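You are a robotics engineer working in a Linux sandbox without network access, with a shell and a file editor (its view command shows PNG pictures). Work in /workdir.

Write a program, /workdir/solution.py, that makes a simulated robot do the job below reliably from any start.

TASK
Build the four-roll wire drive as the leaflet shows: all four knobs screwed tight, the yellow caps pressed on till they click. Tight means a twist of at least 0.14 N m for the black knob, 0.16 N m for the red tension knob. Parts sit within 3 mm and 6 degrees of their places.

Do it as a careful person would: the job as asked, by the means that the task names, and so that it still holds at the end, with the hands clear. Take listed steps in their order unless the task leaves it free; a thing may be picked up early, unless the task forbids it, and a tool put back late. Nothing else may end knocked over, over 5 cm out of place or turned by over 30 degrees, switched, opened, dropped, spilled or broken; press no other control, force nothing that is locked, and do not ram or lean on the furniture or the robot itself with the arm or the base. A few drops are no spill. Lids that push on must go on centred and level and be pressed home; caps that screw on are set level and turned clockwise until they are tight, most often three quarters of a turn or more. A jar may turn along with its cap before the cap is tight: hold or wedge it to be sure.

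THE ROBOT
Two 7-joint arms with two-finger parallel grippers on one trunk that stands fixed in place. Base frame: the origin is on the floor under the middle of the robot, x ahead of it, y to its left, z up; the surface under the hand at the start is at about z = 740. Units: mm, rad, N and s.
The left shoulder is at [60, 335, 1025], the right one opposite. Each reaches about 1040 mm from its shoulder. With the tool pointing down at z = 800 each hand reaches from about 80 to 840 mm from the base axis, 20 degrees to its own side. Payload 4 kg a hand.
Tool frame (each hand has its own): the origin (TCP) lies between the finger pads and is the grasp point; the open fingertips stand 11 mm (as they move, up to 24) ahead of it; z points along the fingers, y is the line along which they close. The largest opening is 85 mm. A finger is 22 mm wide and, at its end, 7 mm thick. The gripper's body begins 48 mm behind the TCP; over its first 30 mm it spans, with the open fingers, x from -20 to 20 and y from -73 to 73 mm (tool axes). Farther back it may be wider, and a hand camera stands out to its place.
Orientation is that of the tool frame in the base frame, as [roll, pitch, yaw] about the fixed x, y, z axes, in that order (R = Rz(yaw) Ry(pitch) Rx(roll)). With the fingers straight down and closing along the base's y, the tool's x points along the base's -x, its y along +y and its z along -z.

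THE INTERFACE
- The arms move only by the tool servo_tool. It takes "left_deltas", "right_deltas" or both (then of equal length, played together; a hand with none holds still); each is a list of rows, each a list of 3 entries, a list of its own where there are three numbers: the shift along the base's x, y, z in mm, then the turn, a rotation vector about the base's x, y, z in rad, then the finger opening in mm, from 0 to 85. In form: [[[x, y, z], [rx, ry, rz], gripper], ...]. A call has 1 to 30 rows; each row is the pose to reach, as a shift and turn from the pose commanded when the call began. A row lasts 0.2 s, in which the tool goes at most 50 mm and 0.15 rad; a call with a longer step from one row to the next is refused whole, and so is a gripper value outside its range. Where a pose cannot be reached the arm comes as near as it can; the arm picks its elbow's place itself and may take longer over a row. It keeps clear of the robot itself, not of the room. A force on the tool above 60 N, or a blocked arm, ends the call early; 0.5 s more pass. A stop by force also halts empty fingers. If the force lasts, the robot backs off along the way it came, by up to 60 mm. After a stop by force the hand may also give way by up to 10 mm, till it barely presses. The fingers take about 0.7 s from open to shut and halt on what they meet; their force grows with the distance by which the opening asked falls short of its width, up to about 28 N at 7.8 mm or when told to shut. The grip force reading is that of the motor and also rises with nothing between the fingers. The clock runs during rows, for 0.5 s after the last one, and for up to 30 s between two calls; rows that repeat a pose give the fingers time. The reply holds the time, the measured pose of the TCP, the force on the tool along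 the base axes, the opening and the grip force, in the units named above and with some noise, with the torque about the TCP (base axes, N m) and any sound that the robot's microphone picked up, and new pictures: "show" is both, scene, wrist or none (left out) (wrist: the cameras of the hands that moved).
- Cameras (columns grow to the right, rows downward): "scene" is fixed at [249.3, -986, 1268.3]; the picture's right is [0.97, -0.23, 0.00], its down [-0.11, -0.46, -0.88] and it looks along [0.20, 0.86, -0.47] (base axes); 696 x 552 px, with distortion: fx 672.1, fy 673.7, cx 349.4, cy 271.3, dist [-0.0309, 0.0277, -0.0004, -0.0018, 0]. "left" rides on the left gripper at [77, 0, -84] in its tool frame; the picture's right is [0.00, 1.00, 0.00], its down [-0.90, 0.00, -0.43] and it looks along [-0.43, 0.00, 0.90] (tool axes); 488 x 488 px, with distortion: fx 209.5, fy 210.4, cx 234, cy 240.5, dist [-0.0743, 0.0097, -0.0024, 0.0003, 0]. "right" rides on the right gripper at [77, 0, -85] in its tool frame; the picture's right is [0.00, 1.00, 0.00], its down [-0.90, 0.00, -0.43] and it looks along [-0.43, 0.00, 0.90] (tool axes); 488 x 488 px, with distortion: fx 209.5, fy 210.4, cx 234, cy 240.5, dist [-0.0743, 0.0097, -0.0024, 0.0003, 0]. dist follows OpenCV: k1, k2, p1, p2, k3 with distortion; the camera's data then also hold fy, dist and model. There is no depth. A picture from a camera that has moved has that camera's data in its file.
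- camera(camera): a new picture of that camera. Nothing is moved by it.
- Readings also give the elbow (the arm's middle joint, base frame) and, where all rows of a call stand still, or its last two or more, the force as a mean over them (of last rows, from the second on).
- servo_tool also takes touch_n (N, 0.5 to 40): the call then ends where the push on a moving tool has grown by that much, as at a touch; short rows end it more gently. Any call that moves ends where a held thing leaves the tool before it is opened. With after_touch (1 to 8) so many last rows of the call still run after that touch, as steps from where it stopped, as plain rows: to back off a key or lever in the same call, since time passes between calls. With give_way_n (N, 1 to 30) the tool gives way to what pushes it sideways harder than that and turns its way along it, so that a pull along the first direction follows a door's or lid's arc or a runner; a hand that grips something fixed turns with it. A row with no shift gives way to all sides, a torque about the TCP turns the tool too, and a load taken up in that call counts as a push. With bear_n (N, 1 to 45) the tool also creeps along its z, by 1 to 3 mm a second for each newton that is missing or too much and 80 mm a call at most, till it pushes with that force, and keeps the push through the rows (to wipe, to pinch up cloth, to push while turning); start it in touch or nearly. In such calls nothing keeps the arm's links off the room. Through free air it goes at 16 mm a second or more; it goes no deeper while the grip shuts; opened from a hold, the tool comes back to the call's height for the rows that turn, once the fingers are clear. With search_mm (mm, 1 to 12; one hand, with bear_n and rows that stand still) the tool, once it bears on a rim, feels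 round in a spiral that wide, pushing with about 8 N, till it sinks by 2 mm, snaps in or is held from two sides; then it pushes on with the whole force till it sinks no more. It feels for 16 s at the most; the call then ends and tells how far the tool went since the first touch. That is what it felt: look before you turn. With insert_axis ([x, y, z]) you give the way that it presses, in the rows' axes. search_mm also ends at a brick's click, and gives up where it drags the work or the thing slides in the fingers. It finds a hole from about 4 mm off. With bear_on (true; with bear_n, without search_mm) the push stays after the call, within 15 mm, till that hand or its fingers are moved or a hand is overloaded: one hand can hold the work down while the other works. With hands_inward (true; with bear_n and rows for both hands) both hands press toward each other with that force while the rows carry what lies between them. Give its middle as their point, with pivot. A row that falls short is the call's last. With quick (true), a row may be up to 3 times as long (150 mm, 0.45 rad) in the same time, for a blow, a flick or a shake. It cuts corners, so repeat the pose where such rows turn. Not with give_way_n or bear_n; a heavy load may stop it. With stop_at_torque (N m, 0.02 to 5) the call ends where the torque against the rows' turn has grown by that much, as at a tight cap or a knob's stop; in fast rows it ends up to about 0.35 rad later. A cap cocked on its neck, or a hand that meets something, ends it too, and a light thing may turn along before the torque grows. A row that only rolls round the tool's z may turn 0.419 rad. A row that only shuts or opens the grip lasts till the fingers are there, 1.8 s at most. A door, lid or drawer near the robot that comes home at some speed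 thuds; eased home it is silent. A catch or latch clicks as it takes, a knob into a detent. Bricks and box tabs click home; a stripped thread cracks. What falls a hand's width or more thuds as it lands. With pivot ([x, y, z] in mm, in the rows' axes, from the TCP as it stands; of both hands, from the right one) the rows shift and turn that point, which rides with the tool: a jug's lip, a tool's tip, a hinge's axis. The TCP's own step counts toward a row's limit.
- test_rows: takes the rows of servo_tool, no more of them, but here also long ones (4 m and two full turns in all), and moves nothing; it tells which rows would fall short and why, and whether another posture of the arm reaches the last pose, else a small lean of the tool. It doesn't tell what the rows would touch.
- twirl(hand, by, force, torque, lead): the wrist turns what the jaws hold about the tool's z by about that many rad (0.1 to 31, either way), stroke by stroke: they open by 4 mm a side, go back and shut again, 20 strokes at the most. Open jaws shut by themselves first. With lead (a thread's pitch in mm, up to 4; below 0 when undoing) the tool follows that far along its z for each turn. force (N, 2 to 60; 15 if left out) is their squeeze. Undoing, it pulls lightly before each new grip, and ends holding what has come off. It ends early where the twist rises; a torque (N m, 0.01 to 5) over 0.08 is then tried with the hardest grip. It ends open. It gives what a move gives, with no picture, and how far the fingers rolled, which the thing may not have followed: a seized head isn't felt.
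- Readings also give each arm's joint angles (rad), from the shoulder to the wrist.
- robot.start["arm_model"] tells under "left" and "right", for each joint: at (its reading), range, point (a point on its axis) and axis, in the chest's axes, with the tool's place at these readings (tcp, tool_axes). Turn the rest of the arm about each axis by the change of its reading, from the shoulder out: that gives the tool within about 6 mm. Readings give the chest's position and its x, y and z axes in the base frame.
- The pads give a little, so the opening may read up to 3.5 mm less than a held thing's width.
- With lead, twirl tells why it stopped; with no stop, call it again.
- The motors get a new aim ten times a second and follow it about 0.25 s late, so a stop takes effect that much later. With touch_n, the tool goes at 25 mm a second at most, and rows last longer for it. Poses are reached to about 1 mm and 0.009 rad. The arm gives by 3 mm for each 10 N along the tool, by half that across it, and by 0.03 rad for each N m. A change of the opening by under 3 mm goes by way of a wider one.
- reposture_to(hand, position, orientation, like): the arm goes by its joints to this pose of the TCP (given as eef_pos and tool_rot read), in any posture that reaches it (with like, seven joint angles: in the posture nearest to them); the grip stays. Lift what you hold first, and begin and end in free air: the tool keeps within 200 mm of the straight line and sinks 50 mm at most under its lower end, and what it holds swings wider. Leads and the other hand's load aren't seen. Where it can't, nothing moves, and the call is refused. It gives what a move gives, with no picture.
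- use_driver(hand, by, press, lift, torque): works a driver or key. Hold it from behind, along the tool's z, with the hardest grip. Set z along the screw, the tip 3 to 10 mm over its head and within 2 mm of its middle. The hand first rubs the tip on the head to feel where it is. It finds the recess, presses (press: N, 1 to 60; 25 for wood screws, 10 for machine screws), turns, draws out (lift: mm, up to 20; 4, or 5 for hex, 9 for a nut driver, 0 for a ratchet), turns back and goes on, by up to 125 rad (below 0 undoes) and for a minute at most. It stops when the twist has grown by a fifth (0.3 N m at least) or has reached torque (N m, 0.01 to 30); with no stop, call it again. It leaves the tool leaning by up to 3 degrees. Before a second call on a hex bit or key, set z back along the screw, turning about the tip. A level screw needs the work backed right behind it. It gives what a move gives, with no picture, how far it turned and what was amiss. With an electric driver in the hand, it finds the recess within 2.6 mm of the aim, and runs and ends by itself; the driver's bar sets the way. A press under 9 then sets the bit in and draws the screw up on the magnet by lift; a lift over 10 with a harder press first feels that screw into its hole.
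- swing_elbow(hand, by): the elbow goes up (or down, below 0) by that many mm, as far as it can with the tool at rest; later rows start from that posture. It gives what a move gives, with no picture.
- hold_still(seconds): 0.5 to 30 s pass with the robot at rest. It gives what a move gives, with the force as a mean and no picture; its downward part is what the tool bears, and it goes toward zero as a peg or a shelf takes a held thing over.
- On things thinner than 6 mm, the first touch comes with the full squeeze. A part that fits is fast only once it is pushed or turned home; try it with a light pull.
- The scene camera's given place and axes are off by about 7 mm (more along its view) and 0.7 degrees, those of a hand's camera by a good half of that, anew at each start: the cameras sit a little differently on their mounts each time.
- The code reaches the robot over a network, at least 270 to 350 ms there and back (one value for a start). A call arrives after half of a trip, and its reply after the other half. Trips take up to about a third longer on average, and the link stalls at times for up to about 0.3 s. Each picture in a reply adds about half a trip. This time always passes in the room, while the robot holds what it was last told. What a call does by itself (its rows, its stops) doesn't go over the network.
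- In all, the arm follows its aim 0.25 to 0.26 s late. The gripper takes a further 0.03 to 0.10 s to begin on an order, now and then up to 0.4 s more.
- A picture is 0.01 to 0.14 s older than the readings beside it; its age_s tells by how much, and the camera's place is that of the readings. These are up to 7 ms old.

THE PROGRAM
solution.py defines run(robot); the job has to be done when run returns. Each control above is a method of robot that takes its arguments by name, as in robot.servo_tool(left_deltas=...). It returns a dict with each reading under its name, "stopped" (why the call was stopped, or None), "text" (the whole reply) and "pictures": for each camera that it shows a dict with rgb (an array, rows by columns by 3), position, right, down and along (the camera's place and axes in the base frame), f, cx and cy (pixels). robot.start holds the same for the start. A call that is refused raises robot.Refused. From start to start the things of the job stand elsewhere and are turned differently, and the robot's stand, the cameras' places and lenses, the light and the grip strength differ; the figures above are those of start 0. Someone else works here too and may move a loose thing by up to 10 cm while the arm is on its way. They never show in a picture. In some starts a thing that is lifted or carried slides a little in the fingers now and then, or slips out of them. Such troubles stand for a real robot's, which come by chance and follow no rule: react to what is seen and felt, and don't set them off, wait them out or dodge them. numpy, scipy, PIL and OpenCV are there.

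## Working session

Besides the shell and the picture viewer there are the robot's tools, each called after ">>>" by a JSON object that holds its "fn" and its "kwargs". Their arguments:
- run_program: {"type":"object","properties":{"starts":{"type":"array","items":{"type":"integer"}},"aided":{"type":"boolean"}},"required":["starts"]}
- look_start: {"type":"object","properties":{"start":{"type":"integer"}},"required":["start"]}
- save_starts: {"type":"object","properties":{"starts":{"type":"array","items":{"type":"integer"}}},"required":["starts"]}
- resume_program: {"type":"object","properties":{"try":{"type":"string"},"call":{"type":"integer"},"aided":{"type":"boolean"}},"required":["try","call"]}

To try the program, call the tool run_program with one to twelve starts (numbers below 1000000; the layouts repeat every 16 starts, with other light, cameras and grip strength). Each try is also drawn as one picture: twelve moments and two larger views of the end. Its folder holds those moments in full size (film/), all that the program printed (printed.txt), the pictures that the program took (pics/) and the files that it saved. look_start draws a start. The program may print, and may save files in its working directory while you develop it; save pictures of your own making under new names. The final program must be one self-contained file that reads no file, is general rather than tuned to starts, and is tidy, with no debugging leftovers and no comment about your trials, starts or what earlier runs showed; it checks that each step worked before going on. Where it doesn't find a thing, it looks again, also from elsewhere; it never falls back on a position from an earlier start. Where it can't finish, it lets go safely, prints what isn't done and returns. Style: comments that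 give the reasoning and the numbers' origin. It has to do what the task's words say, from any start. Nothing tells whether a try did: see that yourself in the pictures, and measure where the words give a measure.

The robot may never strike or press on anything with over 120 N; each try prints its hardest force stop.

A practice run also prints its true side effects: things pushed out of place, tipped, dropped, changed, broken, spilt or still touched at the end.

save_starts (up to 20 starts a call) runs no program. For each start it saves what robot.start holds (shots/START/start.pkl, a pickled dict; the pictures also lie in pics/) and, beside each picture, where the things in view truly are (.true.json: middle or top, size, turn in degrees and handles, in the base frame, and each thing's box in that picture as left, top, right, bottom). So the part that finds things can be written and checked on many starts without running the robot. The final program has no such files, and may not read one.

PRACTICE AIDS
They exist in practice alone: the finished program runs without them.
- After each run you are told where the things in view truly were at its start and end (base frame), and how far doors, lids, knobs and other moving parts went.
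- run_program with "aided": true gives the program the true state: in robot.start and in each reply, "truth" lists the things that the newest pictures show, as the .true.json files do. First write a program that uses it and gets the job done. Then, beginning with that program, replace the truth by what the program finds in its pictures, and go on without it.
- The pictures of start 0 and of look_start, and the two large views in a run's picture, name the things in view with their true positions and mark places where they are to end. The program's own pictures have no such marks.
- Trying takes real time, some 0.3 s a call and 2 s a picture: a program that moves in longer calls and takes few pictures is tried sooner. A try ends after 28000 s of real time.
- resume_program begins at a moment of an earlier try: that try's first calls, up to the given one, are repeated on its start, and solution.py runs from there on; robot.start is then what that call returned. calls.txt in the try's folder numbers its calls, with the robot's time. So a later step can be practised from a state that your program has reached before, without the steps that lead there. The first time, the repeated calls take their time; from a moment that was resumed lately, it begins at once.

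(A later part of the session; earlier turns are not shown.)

```bash
cd /workdir/dev; cat src/50_hand.py src/70_plan.py
```

```text
# ----------------------------------------------------------------- the arms

UPPER_ARM, FOREARM, WRIST = 420.8, 314.3, 309.5     # from robot.start["arm_model"]
ROW_SHIFT, ROW_TURN, ROW_ROLL = 45, 0.14, 0.41      # just inside servo_tool's limits
MAX_ROWS = 30
MAX_ROLL = 2.7      # the last joint's range, less what the elbow's swing may use up


def tool_axes(heading, lean=(0, 0, 0)):
    """Fingers down with the camera toward the heading, then turned by lean."""
    return turn(lean) @ turn(EZ * heading) @ np.diag([1.0, -1, -1])


def way_out(tool):
    """The direction nearest to upward in which the pads can slide off a part."""
    return unit(EZ - tool[2, 1] * tool[:3, 1])


def paced(way, stride=ROW_SHIFT):
    """A pose for each row along a way of (place, lean, heading); it starts and ends gently."""
    shifts, leans, rolls = (np.linalg.norm(part, axis=1)
                            for part in np.split(np.diff(way, axis=0), (3, 6), axis=1))
    rows = np.r_[0, np.cumsum(np.maximum(shifts / stride, (leans + rolls) / ROW_TURN))]
    count = int(np.ceil(rows[-1] + 1.5))
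    steps = np.minimum(1, np.minimum(np.arange(1, count + 1) / 2, np.arange(count, 0, -1) / 3))
    times = np.cumsum(steps) / steps.sum() * rows[-1]
    stops = np.column_stack([np.interp(times, rows, column) for column in np.transpose(way)])
    return [pose_at(stop) for stop in stops]


def pose_at(stop):
    return pose_of(stop[:3], tool_axes(stop[6], stop[3:6]))


@dataclass
class Load:
    """A part in the fingers."""
    part: Part
    handle: Handle
    grip: np.ndarray    # the tool's pose in the part's frame


class Hand:
    """One arm with its gripper and camera."""

    def __init__(self, robot, name):
        self.robot, self.name, self.reply = robot, name, robot.start
        self.side = 1 if name == "left" else -1
        self.shoulder = np.array([60, 332 * self.side, 1025.0])
        self.mount = np.eye(4)      # from the camera's given pose to its true one
        self.gain = np.ones(3)      # white balance
        self.palette = list(PALETTE)
        self.bias = np.zeros(3)     # from the TCP's reading to where the camera's place puts it
        self.opening = WIDE_OPEN
        self.load = None
        self.clicked = False
        self.aim = self.pose        # rows count from the pose commanded last
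        self.view = View(robot.start["pictures"][name], self)

    def reading(self, key):
        return np.array(self.reply[f"{self.name}_{key}"], float)

    @property
    def pose(self):
        rot = Rotation.from_euler("xyz", self.reading("tool_rot")).as_matrix()
        return pose_of(self.reading("eef_pos") + self.bias, rot)

    @property
    def gap(self):
        return float(self.reading("finger_gap"))

    @property
    def roll(self):
        return self.stance(self.aim)[4]

    @property
    def twist(self):
        """How far the upper arm has rolled from its plain posture."""
        return abs(self.reading("joint angles")[2])

    def stance(self, pose):
        """With the elbow up: the wrist's distance and bearing, and its three joints' angles."""
        wrist = apply(pose, -WRIST * EZ) - self.shoulder
        reach, bearing = norm(wrist), np.arctan2(wrist[1], wrist[0])
        corner = (FOREARM ** 2 + reach ** 2 - UPPER_ARM ** 2) / (2 * FOREARM * reach)
        pitch = np.arccos(wrist[2] / reach) + np.arccos(np.clip(corner, -1, 1))
        rot = (turn(EZ * bearing) @ turn(EY * pitch)).T @ pose[:3, :3]
        return (reach, bearing, np.arctan2(rot[1, 2], rot[0, 2]), angle_between(rot[:, 2], EZ),
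                np.arctan2(rot[2, 1], rot[2, 0]))

    def strain(self, pose):
        """0 for an easy pose, more near a limit of the arm or near the trunk, inf beyond."""
        reach, _, swivel, bend, roll = self.stance(pose)
        wrist, camera = apply(pose, [-WRIST * EZ, CAMERA[:3, 3]])
        spare = np.array([(reach - 275) / 40, (720 - reach) / 40, (1.7 - abs(swivel)) / 0.5,
                          (bend - 0.2) / 0.3, (1.98 - bend) / 0.25, (MAX_ROLL - abs(roll)) / 0.3,
                          (wrist[0] - 200) / 80, (camera[0] - 170) / 60])
        return np.inf if spare.min() < 0 else np.maximum(1 - spare, 0).sum()

    def span(self, start, end):
        """Two poses as (place, lean, heading), to turn the way which the last joint allows."""
        ends = []
        for pose in (start, end):
            _, bearing, _, _, roll = self.stance(pose)
            lean = swing(-EZ, pose[:3, 2])
            heading = bearing + roll + wrap(yaw_of(lean.T @ pose[:3, :3]) - bearing - roll)
            ends.append(np.r_[pose[:3, 3], rotvec_of(lean), heading])
        change = wrap(ends[1][6] - ends[0][6])
        if abs(change) < 0.3 and norm((end - start)[:3, 3]) < 100:
            ends[1][6] = ends[0][6] + change
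        return np.array(ends)

    def line(self, start, end, stride=ROW_SHIFT):
        return paced(self.span(start, end), stride)

    def rows(self, path):
        rows, spin = [], np.zeros(3)
        for pose in path:
            short = rotvec_of(pose[:3, :3] @ self.aim[:3, :3].T)
            long = short - 2 * np.pi * unit(short)
            spin = short if norm(short - spin) <= norm(long - spin) else long
            rows.append([(pose - self.aim)[:3, 3].tolist(), spin.tolist(), float(self.opening)])
        return {f"{self.name}_deltas": rows}

    def take(self, reply, aim):
        """Notes a reply, and keeps track of the pose that the robot is aiming at.

        A stop or a pose out of reach resets that aim. The arm follows it within
        about 1 mm and 0.009 rad, so whatever is off by more is an error of the aim.
        """
        self.reply = reply
        self.clicked |= "snap" in reply["text"]
        if self.name in reply.get("pictures", ()):
            self.view = View(reply["pictures"][self.name], self)
            bias = self.view.tool[:3, 3] - self.reading("eef_pos")
            aim, self.bias = moved(aim, bias - self.bias), bias
        off = np.r_[(self.pose - aim)[:3, 3], rotvec_of(self.pose[:3, :3] @ aim[:3, :3].T)]
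        play = np.repeat([1.2, 0.009], 3)
        if reply["stopped"]:
            play *= (np.abs(off) < 2 * play) * ("measured one" not in reply["stopped"])
        off -= np.clip(off, -play, play)
        self.aim = moved(aim, off[:3], turn(off[3:]))

    def follow(self, path, **options):
        return play({self: path}, **options)

    def move(self, goal, stride=ROW_SHIFT, **options):
        return self.follow(self.line(self.aim, goal, stride), **options)

    def lower(self, goal, push, stride=4):
        """Goes down to a goal, or till it pushes so hard (N). Gives the height that is left.

        A jolt can pass for a touch, so only a second touch at the same height counts.
        """
        left = (self.pose - goal)[2, 3]
        for _ in range(4):
            self.move(goal, stride, touch_n=push)
            before, left = left, (self.pose - goal)[2, 3]
            if left < 2 or left > before - 1.5:
                break
        return left

    def reposture(self, joints):
        """Goes by the joints to the posture nearest to these angles, and ends where it was."""
        try:
            reply = self.robot.reposture_to(hand=self.name, like=joints,
                                            position=self.reading("eef_pos").tolist(),
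                                            orientation=self.reading("tool_rot").tolist())
        except self.robot.Refused:      # nothing has moved, and the arm can work on as it is
            return
        self.take(reply, self.pose)

    def let_go(self):
        """Opens the fingers, draws them off the part and takes a picture."""
        self.load, self.opening = None, min(self.gap + 8, WIDE_OPEN)
        away = moved(self.aim, way_out(self.aim) * 40)
        self.follow([self.aim] + self.line(self.aim, away, 25) + [away], show="wrist")

    def holds(self):
        """Whether its load is still between the pads, which give by 3.5 mm at most."""
        return self.load is not None and self.gap > self.load.handle.width - 4

    def measure_grip(self):
        """Updates the load's place in the fingers from the last picture. False if that fails.

        The pads fix it along the closing line. Its height is known from the grip,
        better than one picture can tell it, unless it has clearly slid since.
        """
        load, view = self.load, self.view
        kind, expected = load.part.kind, view.tool @ inverse(load.grip)
        spin = 0.01 if load.handle.headings else 0.3

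        def seen(sink, tip, reaches):
            spread = (2, 0.2, sink, 0.005, tip, spin)
            pose = fit(kind.solids, expected, [view], spread, reaches, view.tool[:3, :3])
            return judge(kind, pose, [view])

        firm, slid = seen(0.3, 0.03, (5, 3, 2, 2)), seen(3, 0.1, (9, 7, 5, 3, 2, 2))
        has_slid = any(apart(slid.pose, expected) > (2.5, 0.1)) and slid.edges > firm.edges + 0.08
        match = slid if has_slid else firm
        log('held', *[(np.r_[(view.tool[:3, :3].T @ (apply(m.pose, kind.middle) - apply(expected, kind.middle)))[::2], (view.tool[:3, :3].T @ rotvec_of(m.pose[:3, :3] @ expected[:3, :3].T))[1], m.edges]).round(2) for m in (firm, slid)], 'SLID' * int(has_slid), truth_near(apply(match.pose, kind.middle)))  # DEV
        note('held', kind=KINDS.index(kind), grip=load.grip, handle=kind.handles.index(load.handle))  # DEV
        if match.edges > 0.3:
            load.grip = inverse(match.pose) @ view.tool
        return match.edges > 0.3


def play(paths, show=None, **options):
    """Takes hands along their paths together. Gives the reason if that was stopped."""
    length = max(map(len, paths.values()))
    for start in range(0, length, MAX_ROWS):
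        steps = range(start, min(start + MAX_ROWS, length))
        pieces = {hand: [path[min(step, len(path) - 1)] for step in steps]
                  for hand, path in paths.items() if path}
        if show and steps.stop == length:
            options["show"] = show
        for hand, piece in pieces.items():
            options.update(hand.rows(piece))
        try:
            reply = hand.robot.servo_tool(**options)
        except hand.robot.Refused as refusal:
            raise Setback(f"a move was refused: {refusal}") from refusal
        for hand, piece in pieces.items():
            hand.take(reply, piece[-1])
        if reply["stopped"]:
            return reply["stopped"]
    return None


def check(stopped):
    if stopped:
        raise Setback(stopped.split(";")[0])


# ----------------------------------------------------------------- planning

HOVER = 50              # over a grip, for the last look: the fingers then clear the tallest part
TURNS = np.arange(24) * np.pi / 12
RIGHTING = np.radians([-60, 30])    # leans a quarter turn apart that keep the camera off the bench
WOUND_UP = 2.45         # the last joint's angle when a knob is set on, so that it can turn far

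# Costs count in rows of motion; an easy move takes about 50.
REGRIP = 80             # for setting a part down and gripping it again
RETRY = 100             # for a grip that has been tried
POOR = 200              # from here on, roundabout ways are worth planning

# Ways to find room for the fingers: cost, spare opening, margin round them, and shift aside.
SQUEEZES = [(0, 12, 6, 0), (10, 10, 2, 0), (20, 10, 2, 4), (20, 10, 2, -4),
            (25, 6, 2, 0), (40, 6, 2, 8), (40, 6, 2, -8)]


@dataclass(order=True)
class Move:
    """A way to grip a part, and where to take it."""
    cost: float
    hand: Hand = field(compare=False)
    load: Load = field(compare=False)
    grasp: np.ndarray = field(compare=False)    # the tool's pose when it grips
    opening: float = field(compare=False)
    release: np.ndarray = field(compare=False, default=None)    # and when it lets go
    direct: bool = field(compare=False, default=False)          # that is at the seat

    @property
    def hover(self):
        return moved(self.grasp, way_out(self.grasp) * HOVER)

    @property
    def target(self):
        """The part's pose when it is let go."""
        return self.release @ inverse(self.load.grip)

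    def repeats(self, other):
        return self.hand is other.hand and all(apart(self.grasp, other.grasp) < (10, 0.4))


def grip_on(handle, heading, lean):
    """The tool's pose in a part's frame, leaned about the line along which the pads close."""
    rot = turn(EZ * heading) @ tool_axes(0, EY * lean)
    tip = np.r_[handle.at, np.mean(handle.band)] + rot[:, 2] * np.ptp(handle.band) / 2
    tip[2] = max(tip[2], handle.floor + 2 + PAD_WIDTH / 2 * abs(np.sin(lean)))
    return pose_of(tip - rot[:, 2] * fingertip(handle.width), rot)


def overlap(handle, grip):
    """Along how many mm the pads touch a handle."""
    x, _, z = apply(inverse(grip), lattice(*np.c_[handle.at,], np.arange(*handle.band, 0.5))).T
    return 0.5 * np.sum((np.abs(x) < PAD_WIDTH / 2) & (z < fingertip(handle.width)))


class Planner:
    """Finds grips, places and ways among what stands on the bench, one part aside."""

    def __init__(self, bench, aside=None):
        self.bench, self.widened = bench, {}
        self.heights = bench.heights(set(bench.loose + bench.fitted) - {aside})

    def lift(self, pose, points, margin):
        """How far points at a pose must rise to clear all that is within margin of them."""
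        if margin not in self.widened:
            shape = cv2.getStructuringElement(cv2.MORPH_ELLIPSE, (2 * margin // CELL + 1,) * 2)
            self.widened[margin] = cv2.dilate(np.float32(self.heights), shape)
        local = apply(self.bench.to_plate @ pose, points)
        return (self.widened[margin][cells(local)] - local[:, 2]).max()

    def route(self, hand, goal):
        """Poses that go straight up, over everything and straight down to the goal."""
        points = hand_points(round(max(hand.opening, hand.gap)))
        if hand.load:
            points = np.vstack([points, apply(inverse(hand.load.grip), hand.load.part.kind.points)])
        ends = hand.span(hand.aim, goal)
        way = np.linspace(*ends, 40)
        # A part may have been moved since it was seen, so allow for the tallest anywhere.
        floor = self.bench.plate[2, 3] - BOARD_DROP + HOVER
        for stop in way:
            pose = pose_at(stop)
            wrist = apply(pose, -WRIST * EZ) - hand.shoulder    # the elbow folds to 275 mm at most
            folded = np.sqrt(280 ** 2 - norm(wrist[:2]) ** 2) - wrist[2] if norm(wrist) < 280 else 0
            stop[2] += max(0, folded, self.lift(pose, points, 20) + 12,
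                           floor - apply(pose, points)[:, 2].min())
        for _ in range(500):    # like a string pulled taut over the obstacles
            way[1:-1, 2] = np.maximum(way[1:-1, 2], (way[:-2, 2] + way[2:, 2]) / 2)
        rise, fall = (paced(leg, 35) if abs(leg[1][2] - leg[0][2]) > 8 else [pose_at(leg[1])]
                      for leg in ([ends[0], way[0]], [way[-1], ends[1]]))
        return rise + paced(way) + fall

    def room(self, pose, handle, tool):
        """The best way to make room for the fingers near a tool pose: (cost, grasp, opening).

        They may open less, pass closer, stand to one side or stay higher up.
        """
        best, out = (np.inf, tool, 0), way_out(tool)
        for cost, spare, margin, aside in SQUEEZES:
            opening = round(handle.width + spare)
            points = np.vstack([hand_points(opening), hand_points(round(handle.width))])
            grasp = tool @ pose_of(EX * aside)
            lift = 2 + max(self.lift(moved(grasp, out * way), points, margin)
                           for way in (0, HOVER / 2, HOVER))
            grasp = moved(grasp, out * max(lift, 0) / out[2])
            touching = overlap(handle, inverse(pose) @ grasp)
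            if touching >= 4:
                best = min(best, (cost + 300 / touching, grasp, opening), key=first)
            if lift <= 0:
                break
        return best

    def grips(self, part, hands, leans):
        """The moves, as yet without a place to go, that grip a part where it lies."""
        kind, poses, found = part.kind, [part.pose], []
        if kind.two_sided and tilt_of(part.pose) > 1:
            poses.append(part.pose @ pose_of(2 * kind.middle, turn(EY * np.pi)))
        for pose, (rank, handle), lean in itertools.product(poses, enumerate(kind.handles), leans):
            x, y, _ = pose[:3, :3].T @ (EZ if 0.05 < tilt_of(pose) < np.pi - 0.05 else EX)
            for heading in handle.headings or np.arctan2(y, x) + TURNS:
                tool = pose @ grip_on(handle, heading, lean)
                slant = 0.7 if handle.headings else 0.2     # of the closing line, at most
                if tool[2, 2] > -0.45 or lean and abs(tool[2, 1]) > slant:
                    continue
                risk, grasp, opening = self.room(pose, handle, tool)
                for hand in hands:
                    cost = risk + 25 * rank + 20 * (hand.strain(grasp) + 1 + grasp[2, 2])
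                    if cost < np.inf:
                        cost += rows_between(hand, hand.aim, grasp)
                        load = Load(part, handle, inverse(pose) @ grasp)
                        found.append(Move(cost, hand, load, grasp, opening))
        return sorted(found)

    def direct(self, grips, seat):
        """The moves that take a part straight to its seat."""
        for move in grips:
            hand, kind, grip = move.hand, move.load.part.kind, move.load.grip
            x, y, _ = seat[:3, 3] - hand.shoulder
            wound_up = np.arctan2(y, x) + WOUND_UP - yaw_of(seat)
            for heading in kind.headings or (wound_up,):
                spin = heading + yaw_of(self.bench.plate) - yaw_of(seat @ grip)
                if kind.period:
                    if abs(wrap(spin, kind.period)) > 0.15:
                        continue
                    spin -= wrap(spin, kind.period)
                release = moved(seat, rot=turn(EZ * spin)) @ grip
                cost = 20 * hand.strain(moved(release, EZ * HOVER)) + 20 * hand.strain(release)
                if cost < np.inf:
                    cost += move.cost + rows_between(hand, move.grasp, release)
                    yield replace(move, cost=cost, release=release, direct=True)

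    def spots(self, kind, near):
        """Free places on the board for a part, nearest first."""
        free = ndimage.distance_transform_edt(self.heights == -BOARD_DROP) * CELL
        needed = np.linalg.norm(kind.points - kind.middle, axis=1).max() + 8
        places, free = GRID[::15, ::15].reshape(-1, 2), free[::15, ::15].ravel()
        places = apply(self.bench.plate, np.c_[places, np.full(len(places), -BOARD_DROP)])
        costs = np.linalg.norm(places - near, axis=1) - 8 * np.minimum(free - needed, 30)
        return [places[i] for i in np.argsort(costs) if free[i] >= needed]

    def releases(self, move, spot, tilts):
        """The moves that set a gripped part down on a spot, tilted about the closing line."""
        hand, kind, grip = move.hand, move.load.part.kind, move.load.grip
        x, y, _ = grip[:3, 1]
        found = []
        for tilt, yaw in itertools.product(tilts, TURNS[::2]):
            rot = turn(EZ * yaw) @ turn(EY * tilt) @ turn(EZ * np.arctan2(x, y))
            foot = EZ * (kind.points @ rot[2]).min() + rot @ kind.middle * (1, 1, 0)
            release = pose_of(spot - foot, rot) @ grip
            strain = hand.strain(release) if release[2, 2] < -0.35 else np.inf
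            if strain < np.inf:
                fall = max(0, self.lift(release, hand_points(move.opening), 8) + 1)
                if fall < (6 if tilt else 2):       # what is laid down cannot topple
                    cost = move.cost + rows_between(hand, move.grasp, release)
                    cost += 20 * (strain + 1 + release[2, 2])
                    found.append(replace(move, cost=cost, release=moved(release, EZ * fall)))
        return sorted(found)

    def layings(self, grips, spots, hands):
        """The moves that lay a part on its side so that the next one can stand it up."""
        for spot, move in itertools.product(spots, grips):
            for found in self.releases(move, spot, (QUARTER, -QUARTER)):
                laid = Part(move.load.part.kind, found.release @ inverse(move.load.grip))
                for onward in self.grips(laid, hands, RIGHTING)[:1]:
                    yield replace(found, cost=found.cost + onward.cost + REGRIP)

    def plan(self, part, seat, hands, failed):
        """The next move for a part: to its seat, else upright to a spot from which that works.

        A part that stands on its head is laid on its side first, since the hand cannot
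        lean by much more than 60 degrees over the bench. None if it cannot be gripped.
        """
        def untried(grips):
            return sorted(replace(move, cost=move.cost + RETRY * sum(map(move.repeats, failed)))
                          for move in grips)

        def serves(spot):
            return any(max(hand.strain(pose_of(place + EZ * 60, tool_axes(0)))
                           for place in (spot - EZ * 40, seat[:3, 3])) < 0.8 for hand in hands)

        best = min(self.direct(untried(self.grips(part, hands, TURNS[:1])), seat), default=None)
        if best and best.cost < POOR:
            return best
        grips = untried(self.grips(part, hands, TURNS))
        spots = self.spots(part.kind, (part.middle + seat[:3, 3]) / 2)
        options = [replace(best, cost=best.cost - REGRIP)] if best else []
        standing = [move for move in grips if move.load.grip[2, 2] < -0.35][:8]
        options += itertools.islice((found for spot in filter(serves, spots) for move in standing
                                     for found in self.releases(move, spot, (0,))[:1]), 16)
        if not options or min(options).cost > POOR:
            slanted = [move for move in grips if abs(move.load.grip[2, 2]) < 0.9][:40]
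            options += itertools.islice(self.layings(slanted, spots, hands), 24)
        return min(options, default=None)

    def sweep(self, part):
        """From where to where the closed fingers can push a part aside, low down and into the open.

        Chance decides between near equals, so that a way that fails is not taken for ever.
        """
        points, found = apply(part.pose, part.kind.points), []
        for way in np.c_[circle(12), np.zeros(12)]:
            behind = ((points - part.middle) @ way).min() - PAD_WIDTH
            poses = [pose_of(part.middle + way * (behind + step) + EZ * fingertip(0), tool_axes(0))
                     for step in np.linspace(0, 45, 10)]
            lift = 2 + max(self.lift(pose, hand_points(0), 2) for pose in poses)
            if part.middle[2] + lift < points[:, 2].max() - 3:
                climb = self.lift(pose_of(way * 30), points, 2)
                ends = [moved(pose, EZ * lift) for pose in (poses[0], poses[-1])]
                found.append((lift + climb + DICE.normal(0, 4), ends))
        if not found:
            raise Setback("there is no room for the fingers round it")
        return min(found, key=first)[1]


def rows_between(hand, start, end):
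    change = np.abs(np.diff(hand.span(start, end), axis=0))[0]
    return max(norm(change[:3]) / ROW_SHIFT, (norm(change[3:6]) + change[6]) / ROW_TURN)
```

```bash
cd /workdir/dev; cat src/60_bench.py src/65_finder.py hook.py sm.py
```

```text
# ---------------------------------------------------------------- the bench

CELL = 2    # of the maps, which lie in the plate's frame
GRID = np.stack(np.meshgrid(np.arange(-320, 440, CELL), np.arange(-640, 680, CELL),
                            indexing="ij"), -1)
PLATE_BODY = block(PLATE_SIZE[0] + 4, PLATE_SIZE[1] + 4, -BOARD_DROP, 0, "blue", spacing=200)
LEAFLET_SLOPE = 1.75    # pictures from two sides show it leaning back by 30 degrees
LEAFLET_HEIGHT = 290
CLUTTER_HEIGHT = 80     # taken for all else that is larger than a part
TOO_LARGE = np.array([(60, 60), (20, 200)])     # rectangles that no part fills


def bounding_box(points):
    """Middle, (length, width) and direction of the smallest rectangle round the points."""
    middle, size, degrees = cv2.minAreaRect(np.float32(points))
    yaw = np.radians(degrees) + QUARTER * (size[0] < size[1])
    return np.array(middle), np.sort(size)[::-1], yaw


def largest(mask):
    """The largest connected piece of a mask."""
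    labels, _ = ndimage.label(mask)
    return labels == 1 + np.bincount(labels.ravel(), minlength=2)[1:].argmax()


def spanned(mask):
    """The upright rectangle that a mask fills, gaps and stray cells aside."""
    lines = []
    for axis in (1, 0):
        counts = mask.sum(axis)
        lines.append(largest(counts > 0.15 * counts.max()))
    return np.outer(*lines)


def joined(seed, mask):
    """All of a mask that hangs together with the seed."""
    return ndimage.binary_propagation(seed, mask=mask)


def cells(points):
    """The indices into a map for points in the plate's frame."""
    index = np.round((np.asarray(points)[..., :2] - GRID[0, 0]) / CELL).astype(int)
    return tuple(np.moveaxis(np.clip(index, 0, np.array(GRID.shape[:2]) - 1), -1, 0))


def find_plate(views):
    """The plate's rough pose from its blue top, or None if no view shows all of it."""
    z = BENCH_Z + BENCH_DROP
    found = []
    for view in views:
        r, g, b = cv2.split(cv2.GaussianBlur(np.float32(view.picture["rgb"]), (0, 0), 1) + 4)
        blue = largest((b > 1.28 * r) & (b > 1.05 * g) & (b > 50) & (view.clear > 0))
        if blue.any():
            pixels = np.argwhere(blue)[:, ::-1]
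            middle, size, yaw = bounding_box(view.on_level(pixels, z)[:, :2])
            found.append((norm(size[::-1] - PLATE_SIZE), middle, wrap(yaw + QUARTER, np.pi)))
    misfit, middle, yaw = min(found, key=first, default=(np.inf, 0, 0))
    return pose_of((*middle, z), turn(EZ * yaw)) if misfit < 25 else None


def learn_colours(hand, plate, views):
    """Balances a camera on the plate, and adds the colours that depend on the light.

    Strong light bleaches the board and the tops of the light parts, till they look alike.
    """
    def colours(xs, ys, z):
        points = apply(plate, lattice(xs, ys, (z,)))
        return np.vstack([sample(view.picture["rgb"], pixels)[view.sees(pixels)]
                          for view in views for pixels in [view.project(points)]])

    wood = colours(np.r_[-170:120:10], np.r_[-350:-170:10, 190:370:10], -BOARD_DROP)
    gain = BLUE / np.median(colours(np.r_[-50:50:10], np.r_[-110:110:10], 0), 0)
    hand.gain = gain * 157 / np.median(wood[:, 1] * gain[1])    # the palette's brightness for it
    wood = traits(wood * hand.gain).T
    richness = wood @ (0.5, 1, 0)       # 0.27 or more where it is not bleached
    for share, spread in ((1, (0.03, 0.025, 0.2)), (0.3, (0.02, 0.016, 0.15))):
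        mean = np.median(wood[richness <= np.quantile(richness, share)], 0)
        doubt = np.clip(1 - mean @ (0.5, 1, 0) / 0.27, 0, 0.5)
        hand.palette.append((mean, spread, dict(wood=1, bench=1, white=doubt, steel=doubt,
                                                brass=doubt, yellow=doubt)))
    pixels = np.vstack([view.picture["rgb"][::2, ::2].reshape(-1, 3) for view in views])
    brightest = pixels[pixels[:, 2] >= np.quantile(pixels[:, 2], 0.99)]
    glare = np.median(traits(brightest * hand.gain), 1)
    hand.palette.append((glare, (0.02, 0.018, 0.2), dict(white=1, steel=1, pin=0.6, brass=0.9)))


def calibrate(hands, plate, views):
    """Sets each camera's colours and mount, and gives the plate's exact pose."""
    for hand in hands:
        learn_colours(hand, plate, [view for view in views if view.hand is hand])
    near = [view for view in views if abs(view.eye[1] - plate[1, 3]) < 350]
    for solids, reaches in ((PLATE[:1], (14, 10, 7)), (PLATE, (5, 3, 2, 2))):
        plate = fit(solids, plate, near, (20, 20, 20, 0, 0, 0.1), reaches, hands=hands)
    return moved(plate, EZ * 0.4)       # its rounded edge makes it look that much lower


class Bench:
    """The plate's pose, maps of the heights round it, and the parts."""

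    def __init__(self, plate, views):
        self.plate, self.to_plate = plate, inverse(plate)
        self.screens = [(PLATE_BODY, plate)]
        self.loose, self.fitted = [], []
        looks, seen = self.from_above(views)
        on_plate = np.all(np.abs(GRID) <= np.array(PLATE_SIZE) / 2, -1)
        board = spanned(on_plate | (looks["wood"] > 0.5))
        self.corners = GRID[board].min(0) - CELL / 2, GRID[board].max(0) + CELL / 2
        self.ground = np.select([on_plate, board], [0.0, -BOARD_DROP], -BENCH_DROP)
        self.fixed = self.ground.copy()
        self.stamp(self.fixed, PLATE, plate)
        top = np.maximum.accumulate(spanned(looks["bench"] > 0.5))  # its far edge is out of sight
        top = ndimage.binary_erosion(top, iterations=2)
        self.add_obstacles(top & seen & (looks["green"] < 0.5) & (self.beyond(GRID).max(2) > 6))
        self.open = top & ~ndimage.binary_dilation(on_plate | (self.fixed > self.ground))

    def from_above(self, views):
        """Maps of each surface just over the board, and of where they are known.

        Every part on the board or on the bench cuts that level, so all views
        agree on its foot there, while its top smears out. Steep views count most.
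        """
        local = np.dstack([GRID, np.full(GRID.shape[:2], 2 - BOARD_DROP)])
        points = apply(self.plate, local)
        total, weights = 0, 1e-6
        for view in views:
            pixels = view.project(points)
            steep = unit(view.eye - points)[..., 2]
            seen = view.sees(pixels) & (steep > 0.55)
            seen[seen] = PLATE_BODY.entry(apply(self.to_plate, view.eye), local[seen]) > 1
            weight = np.float32(seen * steep ** 4)
            total = total + weight * [sample(layer, pixels) for layer in view.layers]
            weights = weights + weight
        return dict(zip(SURFACES, total / (255 * weights))), weights > 0.4

    def add_obstacles(self, covered):
        """Enters all that is larger than a part: the leaflet behind the plate, and clutter."""
        wide = np.any([ndimage.maximum_filter(ndimage.minimum_filter(covered, size), size)
                       for size in TOO_LARGE // CELL], 0)
        whole = joined(wide, ndimage.binary_opening(covered, iterations=3))
        leaflet = joined(largest(wide & (np.abs(GRID[..., 1]) < 150)), whole)
        clutter = joined(whole & ~leaflet, ndimage.binary_opening(covered))
        self.fixed[ndimage.binary_dilation(clutter, iterations=3)] = CLUTTER_HEIGHT - BENCH_DROP
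        if not leaflet.any():
            return
        # Medians find the line of its foot even where a part lies against it.
        columns = np.flatnonzero(leaflet.any(0))
        x, y = GRID[leaflet.argmax(0)[columns], columns].T
        step = len(columns) // 4
        slope = np.median((x[step:] - x[:-step]) / (y[step:] - y[:-step]))
        behind = (GRID @ (1, -slope) - np.median(x - slope * y)) / np.hypot(1, slope)
        sideways = GRID @ unit((slope, 1))
        foot = sideways[leaflet & (behind > 4) & (behind < 20)]
        under = np.maximum(foot.min() - sideways, sideways - foot.max()) < 4 + 0.1 * behind
        sheet = np.minimum(2 - BOARD_DROP + LEAFLET_SLOPE * behind, LEAFLET_HEIGHT - BENCH_DROP)
        self.fixed[under] = np.maximum(self.fixed, sheet)[under]
        self.foot = slope, np.median(x - slope * y), foot.min(), foot.max()  # DEV

    def stamp(self, heights, solids, pose):
        """Raises a map to the top of a shape."""
        for solid in solids:
            corners = apply(self.to_plate @ pose, solid.corners)
            outline = cv2.convexHull(np.int32(np.transpose(cells(corners)[::-1])))
            left, top, width, height = cv2.boundingRect(outline)
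            window = heights[top:top + height, left:left + width]
            canvas = np.zeros(window.shape, np.uint8)
            inside = cv2.fillConvexPoly(canvas, outline - (left, top), 1) > 0
            window[inside] = np.maximum(window[inside], corners[:, 2].max())

    def heights(self, parts):
        """A map of all that is fixed, and of these parts."""
        heights = self.fixed.copy()
        for part in parts:
            self.stamp(heights, part.kind.solids, part.pose)
        return heights

    def beyond(self, points):
        """How far points in the plate's frame lie beyond each of the board's four edges."""
        low, high = self.corners
        return np.concatenate([points[..., :2] - high, low - points[..., :2]], -1)

    def backdrop(self, view, pixels):
        """Which pixels look at the open bench, and not at the floor, the plate or the leaflet."""
        hits = view.on_level(pixels, self.plate[2, 3] - BENCH_DROP)
        return self.open[cells(apply(self.to_plate, hits))]

    def best_views(self, views, point, count):
        """The nearest views that show a point."""
        def shows(view):
            near = point + lattice((-8, 8), (-8, 8), (0,))
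            entries = PLATE_BODY.entry(apply(self.to_plate, view.eye), apply(self.to_plate, near))
            return view.sees(view.project(near)).all() and entries.min() >= 1
        return sorted(filter(shows, views), key=lambda view: norm(view.eye - point))[:count]

    def works(self, aside=None):
        """The (solid, pose) pairs of all that belongs on the plate by now, one part aside."""
        return [(solid, self.plate) for solid in PLATE[1:]] + [
            (solid, part.pose) for part in self.fitted if part is not aside
            for solid in part.kind.solids if solid.colour != "hole"]

    def is_stray(self, part):
        """Whether a loose part lies on the plate, or leans on it."""
        return apply(part.pose, part.kind.points)[:, 2].max() > self.plate[2, 3]

    def missing(self):
        """The kinds of which fewer parts are known than the kit has."""
        return [kind for kind in KINDS
                if sum(part.kind is kind for part in self.fitted + self.loose) < len(kind.seats)]

    def admit(self, new):
        """Adds a loose part. Of two in one place, or more than the kit has, the worst goes."""
        parts, self.loose = self.loose + [new], []
        for part in sorted(parts, key=lambda part: -part.merit):
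            if part.kind in self.missing() and not any(map(part.overlaps, self.loose)):
                self.loose.append(part)


# -------------------------------------------------------- finding the parts

ROAM = 14       # how far a part may be from the middle of its patch
RESTS = [turn(axis * QUARTER) for axis in (0 * EX, EX, EY, 2 * EX)]     # ways to lie
DICE = np.random.default_rng(0)
DEV = type('Dev', (), dict(best=None))  # DEV


def grounded(kind, pose, level):
    """The pose, raised or lowered till the part touches a level."""
    return moved(pose, EZ * (level - apply(pose, kind.points)[:, 2].min()))


def leans(pose):
    return np.abs(pose[2, :3]).max() < 1 - 1e-6


def guesses(kind, patch, whole):
    """The different level poses of a part at a patch, which may or may not be the whole of it."""
    middle, size, yaw = bounding_box(patch)
    tried = []
    for rest, eighth in itertools.product(RESTS, range(8)):
        rot = turn(EZ * eighth * np.pi / 4) @ rest
        extent = np.ptp(kind.points @ rot.T, axis=0)
        sides = np.ptp(kind.points @ rest.T, axis=0)[:2]
        smear = 0.2 * extent[2]     # a tall part's top adds to its patch, and so do shadows
        misfit = np.any(np.abs(extent[:2] + smear - size) > 11 + smear + 0.2 * extent[:2])
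        if whole and (misfit or eighth % 2 and sides.max() > 1.3 * sides.min()):
            continue
        pose = pose_of(-rot @ kind.middle, rot)
        form = kind.form(pose)
        if not any(np.allclose(form, other, atol=0.9) for other in tried):
            tried.append(form)
            yield pose_of((*middle, 0), turn(EZ * yaw)) @ pose


class Finder:
    """Finds and measures the parts."""

    def __init__(self, bench):
        self.bench = bench

    def supported(self, kind, pose):
        """Whether a part can lie so, if the board's edges are known to 3 mm."""
        local = apply(self.bench.to_plate @ pose, kind.points)
        beyond, height = self.bench.beyond(local).max(1), local[:, 2] + BOARD_DROP
        if np.any((beyond < -3) & (height < -2)):
            return False
        if leans(pose):
            return np.any((beyond < 3) & (height < 2))
        return height.min() < -2 or beyond.mean() < 3

    def rests(self, kind, pose):
        """The ways to lie near a level pose: on the board, on the bench, or across the edge."""
        bench, middle = self.bench, apply(pose, kind.middle)
        near = apply(bench.to_plate @ pose, kind.points)[::8, None, :2] + ROAM * circle(4)
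        levels = bench.plate[2, 3] + np.unique(np.minimum(bench.ground[cells(near)], -BOARD_DROP))
        found = [grounded(kind, pose, level) for level in levels]
        if len(levels) > 1:
            hinge = (EY, -EX, -EY, EX)[bench.beyond(apply(bench.to_plate, middle)).argmax()]
            length = np.ptp(apply(pose, kind.points) @ np.cross(hinge, EZ))
            for share in (0.5, 0.9):    # of its length that reaches beyond the edge
                rot = turn(hinge * np.arctan2(BENCH_DROP - BOARD_DROP, share * length))
                found.append(grounded(kind, turned_about(pose, middle, rot), levels[0]))
        return found

    def settle(self, kind, pose, views, reaches, may_lean=False):
        """The Match of a part that rests near a pose, on the same level."""
        level, screens = apply(pose, kind.points)[:, 2].min(), self.bench.screens
        if may_lean:
            pose = fit(kind.solids, pose, views, (8, 8, 2, 0.2, 0.2, 0.4), reaches, screens=screens)
            pose, reaches = grounded(kind, pose, level), reaches[-1:]
        pose = fit(kind.solids, pose, views, (8, 8, 0, 0, 0, 0.4), reaches, screens=screens)
        match = judge(kind, pose, views, screens, self.bench.backdrop)
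        # The freedom to lean always makes for a slightly better fit, so it has to earn its place.
        doubt = 0.06 * leans(pose) + 0.15 * (not self.supported(kind, pose))
        return replace(match, merit=match.merit * (1 - doubt))

    def identify(self, patch, views, kinds, whole=True):
        """The part that explains a patch best, as a whole or in some of it, or None."""
        steps = np.arange(-ROAM, ROAM + 1, 2) if whole else np.arange(-36, 37, 3)
        shifts, screens = lattice(steps, steps, (0,)), self.bench.screens
        rivals = [self.settle(kind, slide(kind.solids, rest, views, shifts, screens), views, (3,))
                  for kind in kinds for pose in guesses(kind, patch, whole)
                  for rest in self.rests(kind, self.bench.plate @ pose)]
        rivals = [self.settle(rival.kind, rival.pose, views, (4, 3, 2), leans(rival.pose))
                  for rival in sorted(rivals)[-6:]]
        rivals += [self.settle(rival.kind, rival.pose, views, (4, 3, 2, 2), may_lean=True)
                   for rival in sorted(rivals)[-2:]]
        # Only its axle tells one end of a pressure arm from the other.
        rivals += [self.settle(rival.kind, rival.pose @ pose_of(rot=turn(EZ * np.pi)), views, (2,))
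                   for rival in sorted(rivals)[-2:] if rival.kind.period > np.pi]
        best = max(rivals, default=None)
        DEV.rivals, DEV.best = sorted(rivals)[::-1], best  # DEV
        return Part(best.kind, best.pose, views, best.merit) if best and best.good else None

    def patches(self, covered):
        """The pieces of a map, each as a mask, that no known part accounts for."""
        known = self.bench.heights(self.bench.loose) > self.bench.fixed
        unknown = covered & ~ndimage.binary_dilation(known, iterations=2)
        labels, count = ndimage.label(ndimage.binary_opening(unknown))
        masks = sorted((labels == label for label in range(1, count + 1)), key=np.sum)[::-1]
        return [mask for mask in masks if mask.sum() * CELL ** 2 > 50]      # a quarter of a cap

    def take_stock(self, views, stray=None):
        """Finds the loose parts beside the plate anew, from the patches that their feet cover.

        At first each patch is taken for one whole part. But parts may touch, and
        glare may hide some of one, so what is still missing is sought in the rest.
        """
        bench = self.bench
        bench.loose = [stray] if stray else []
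        looks, seen = bench.from_above(views)
        covered = ndimage.binary_fill_holes((looks["bench"] < 0.35) & seen & bench.open)
        for whole in (True, False, True):
            wanted = bench.missing()
            for mask in self.patches(covered & bench.open):
                colours = {colour for colour in looks if looks[colour][mask].mean() > 0.25}
                kinds = [kind for kind in wanted
                         if any(solid.colour in colours - {"hole", "pin"} for solid in kind.solids)]
                middle = apply(bench.plate, (*GRID[mask].mean(0), 10 - BOARD_DROP))
                part = self.identify(GRID[mask], bench.best_views(views, middle, 4), kinds, whole)
                if part:
                    bench.admit(part)

    def review(self, part, view):
        """Measures a loose part again in a close view. False if it is no longer there.

        One view tells little about height, so that comes from all views together.
        """
        if self.bench.is_stray(part):
            match = StraySearch(self.bench, part.kind, [view] + part.views).refine(part.pose)
            DEV.best = match  # DEV
            part.pose = match.pose
            return match.good
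        patch = apply(self.bench.to_plate @ part.pose, part.kind.points)[:, :2]
        found = self.identify(patch, [view] + part.views[:3], [part.kind])
        if not found:
            return False
        match = self.settle(part.kind, found.pose, [view], (5, 3, 2))
        DEV.best = match  # DEV
        if not match.good or apart(match.pose, found.pose)[0] > 3:
            return False
        part.pose, part.views = match.pose, found.views
        return True

    def rise(self, part, views):
        """How far a part stands over the seat at its pose; inf if it is not seen there."""
        kind, screens = part.kind, self.bench.works(part)
        aside = 1 if len(views) > 1 else 0.1    # one view cannot tell a shift from a rise
        spread = (aside, aside, 5, 0, 0, 0 if kind.period else 0.3)
        pose = fit(kind.solids, part.pose, views, spread, (5, 3, 2, 2), screens=screens)
        DEV.best = judge(kind, pose, views, screens)  # DEV
        return (pose - part.pose)[2, 3] if judge(kind, pose, views, screens).good else np.inf


class StraySearch:
    """Seeks a part that has fallen on the plate, where it may lie at any height and angle."""

    def __init__(self, bench, kind, views):
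        self.bench, self.kind = bench, kind
        self.views = sorted(views, key=lambda view: norm(view.eye - bench.plate[:3, 3]))[:6]
        self.works, self.heights = bench.works(), bench.heights(bench.fitted)
        known = [*bench.screens, *self.works, (LETTERING, bench.plate)]
        self.blind = [view.blind_to(known) for view in self.views]
        DEV.blind, DEV.best, DEV.rivals = self.blind, None, []  # DEV

    def cloud(self):
        """The points over the plate where most views show its colour without a reason."""
        space = np.moveaxis(np.mgrid[-70:71:3, -135:136:3, 3:50:3], 0, -1)
        points, colour = apply(self.bench.plate, space), SURFACES.index(self.kind.solids[0].colour)
        votes = np.mean([sample(view.layers[colour] * view.clear, view.project(points))
                         for view in self.blind], 0)
        votes = ndimage.gaussian_filter(votes / 255, 1)
        DEV.votes = votes  # DEV
        return space[joined(votes >= max(votes.max(), 0.15), votes > 0.6 * votes.max())]

    def refine(self, pose):
        """The Match near a pose. It has no merit if the part would float, or be inside others."""
        kind, views, works = self.kind, self.views, self.works
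        pose = fit(kind.solids, pose, views, (8, 8, 8, 0.4, 0.4, 0.4), (6, 4, 3, 2), screens=works)
        match = judge(kind, pose, views, works)
        merit = (match.merit + judge(kind, pose, self.blind, works).merit) / 2
        local = apply(self.bench.to_plate @ pose, kind.points)
        over = local[:, 2] - self.heights[cells(local)]
        rests = over.min() < 5 and np.minimum(over, 0).mean() > -3
        return replace(match, merit=merit if rests else -np.inf)

    def shaken(self, pose):
        """A pose that is off by about as much as a fit can make good."""
        shift, spin = DICE.normal(0, [[4], [0.5]], (2, 3))
        return moved(turned_about(pose, apply(pose, self.kind.middle), turn(spin)), shift)

    def find(self):
        """The part, or None. Fits begin at its colour and on its seats; the best are varied."""
        kind, plate, cloud = self.kind, self.bench.plate, self.cloud()
        if not len(cloud):
            return None
        shifts = lattice(np.r_[-30:31:3], np.r_[-30:31:3], np.r_[-12:13:4])
        starts = [slide(kind.solids, plate @ moved(pose, EZ * cloud[:, 2].mean()),
                        self.views + self.blind, shifts, self.works)
                  for pose in guesses(kind, cloud[:, :2], whole=False)]
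        rivals = [self.refine(pose) for pose in starts + [plate @ seat for seat in kind.seats]]
        for count in (8, 6, 4, 2, 1):
            parents = sorted(rivals)[-count:] * (24 // count)
            rivals += [self.refine(self.shaken(parent.pose)) for parent in parents]
        best = max(rivals)
        DEV.rivals, DEV.best = sorted(rivals)[::-1], best  # DEV
        sure = best.good and best.merit > 0 and best.edges > 0.42   # some edges match by chance
        return Part(kind, best.pose, self.views, best.merit) if sure else None




# ======================= development harness (not part of the solution)
import pickle as _pk, time as _time, traceback as _tb
_LOG = open('log.txt', 'w')
def log(*a):
    print(*a, file=_LOG, flush=True)
def note(tag, **k):
    _pk.dump(('note', tag, dict(k, pictures={})), PROXY._f); PROXY._f.flush()
def truth_near(p):
    T = [t for t in (PROXY.last.get('truth') or []) if 'centre' in t]
    if not T: return ''
    t = min(T, key=lambda t: norm(np.array(t['centre']) - p))
    if norm(np.array(t['centre']) - p) > 25: return ''
    return 'TRUE %s d=%s tilt %s yaw %s' % (t['name'].split()[-1], (np.array(t['centre']) - p).round(1), t.get('tilt'), t.get('yaw'))
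np.set_printoptions(suppress=True, linewidth=200)
class _Proxy:
    def __init__(s, robot):
        s._r = robot; s.start = robot.start; s.Refused = robot.Refused; s._n = 0; s._t0 = _time.time()
        s._f = open('replies.pkl', 'wb'); s._known = set(robot.start); s._save('start', {}, robot.start)
    def _save(s, name, kw, r):
        q = dict(r)
        q['pictures'] = {c: {k: v for k, v in p.items() if k != 'rgb'} | {'png': cv2.imencode('.png', p['rgb'], [cv2.IMWRITE_PNG_COMPRESSION, 1])[1]} for c, p in (r.get('pictures') or {}).items()}
        _pk.dump((name, kw, q), s._f); s._f.flush()
    def __getattr__(s, name):
        f = getattr(s._r, name)
        def call(**kw):
            try: r = f(**kw)
            except s.Refused as e:
                log('REFUSED', name, e); raise
            if r.get('clock', 0) > globals().get('LIMIT', 1500): raise TimeoutError('dev time limit')
            s._n += 1; s._save(name, kw, r); s.last = r if 'clock' in r else getattr(s, 'last', None)
            opts = {k: (len(v) if k.endswith('deltas') else v) for k, v in kw.items()}
            if 'left_eef_pos' not in r:
                log(' ', s._n, name, opts, r['text'][:300].replace('\n', ' | ')); return r
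            extra = [l for l in r['text'].split('\n') if l.split(':')[0] not in s._known and 'allow a turn' not in l and 'mean force' not in l]
            for h in ('left', 'right'):
                if h + '_deltas' in kw or kw.get('hand') == h:
                    o = {k: v for k, v in opts.items() if not k.endswith('deltas') and k != 'hand'}
                    log(' ', s._n, f"{r['clock']}s/{_time.time()-s._t0:.0f}", h[0].upper(), opts.get(h + '_deltas', name), o or '', r[h + '_eef_pos'], 'F', r.get(h + '_mean force', r[h + '_ft_force']), 'Tz', r[h + '_wrist_torque'][2], 'g', r[h + '_finger_gap'], r[h + '_finger_force'], 'j', [round(j, 1) for j in r[h + '_joint angles'][2:]], extra or '', r['stopped'] if r['stopped'] and not any(r['stopped'] in e for e in extra) else '')
            return r
        return call
_run = run
def run(robot):
    global PROXY
    PROXY = _Proxy(robot)
    try: _run(PROXY)
    except Exception:
        log(_tb.format_exc()); print(_tb.format_exc()[-600:])
    log('cpu', _time.process_time(), 'real', _time.time() - PROXY._t0)
import sys,re,glob
for run in sys.argv[1:]:
  for d in sorted(glob.glob(f'/workdir/runs/{run}*')):
    print('==',d.split('/')[-1]); cur=''; last=''; cnt=0
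    for l in open(d+'/log.txt'):
        l=re.sub(r' +',' ',l.rstrip().replace('[ ','[').replace('np.float64',''))
        if l.startswith(' ') and l.split()[0].isdigit(): last=' '.join(l.split()[:2])
        if l.startswith('====='): cur=' '.join(l.split('[')[0].split()[1:])
        m=re.search(r'd=\[(.*?)\]',l); off=m and max(abs(float(x)) for x in m.group(1).split())>2 and cur.split()[-1] in l
        w=l.split()[0] if l.split() else ''
        show=off or w in('SETBACK','PRESS','REFUSED','Traceback','STRAY','review','DROP','DROPS') or 'Error' in l or 'SLID' in l or 'heard' in l and 'snap' not in l or w=='left' and float(l.split()[1])>2.5 or w=='stock' and not l.endswith('18 []') or 'out of reach' in l or w=='placed' and (abs(float(l.split()[2]))>2 or float(l.split()[4])<0.33)
        if w=='twists': v=l.split('[')[1].strip(']').split(); print('  tw',len(v),*v[-3:],end='')
        if w=='final' and '-f' in sys.argv: print(l.replace('(','').replace(')',''))
        if show and (cnt:=cnt+1)<25: print(' ',last.split('/')[0],cur,'|',l[:140])
    print('  END',last)
```

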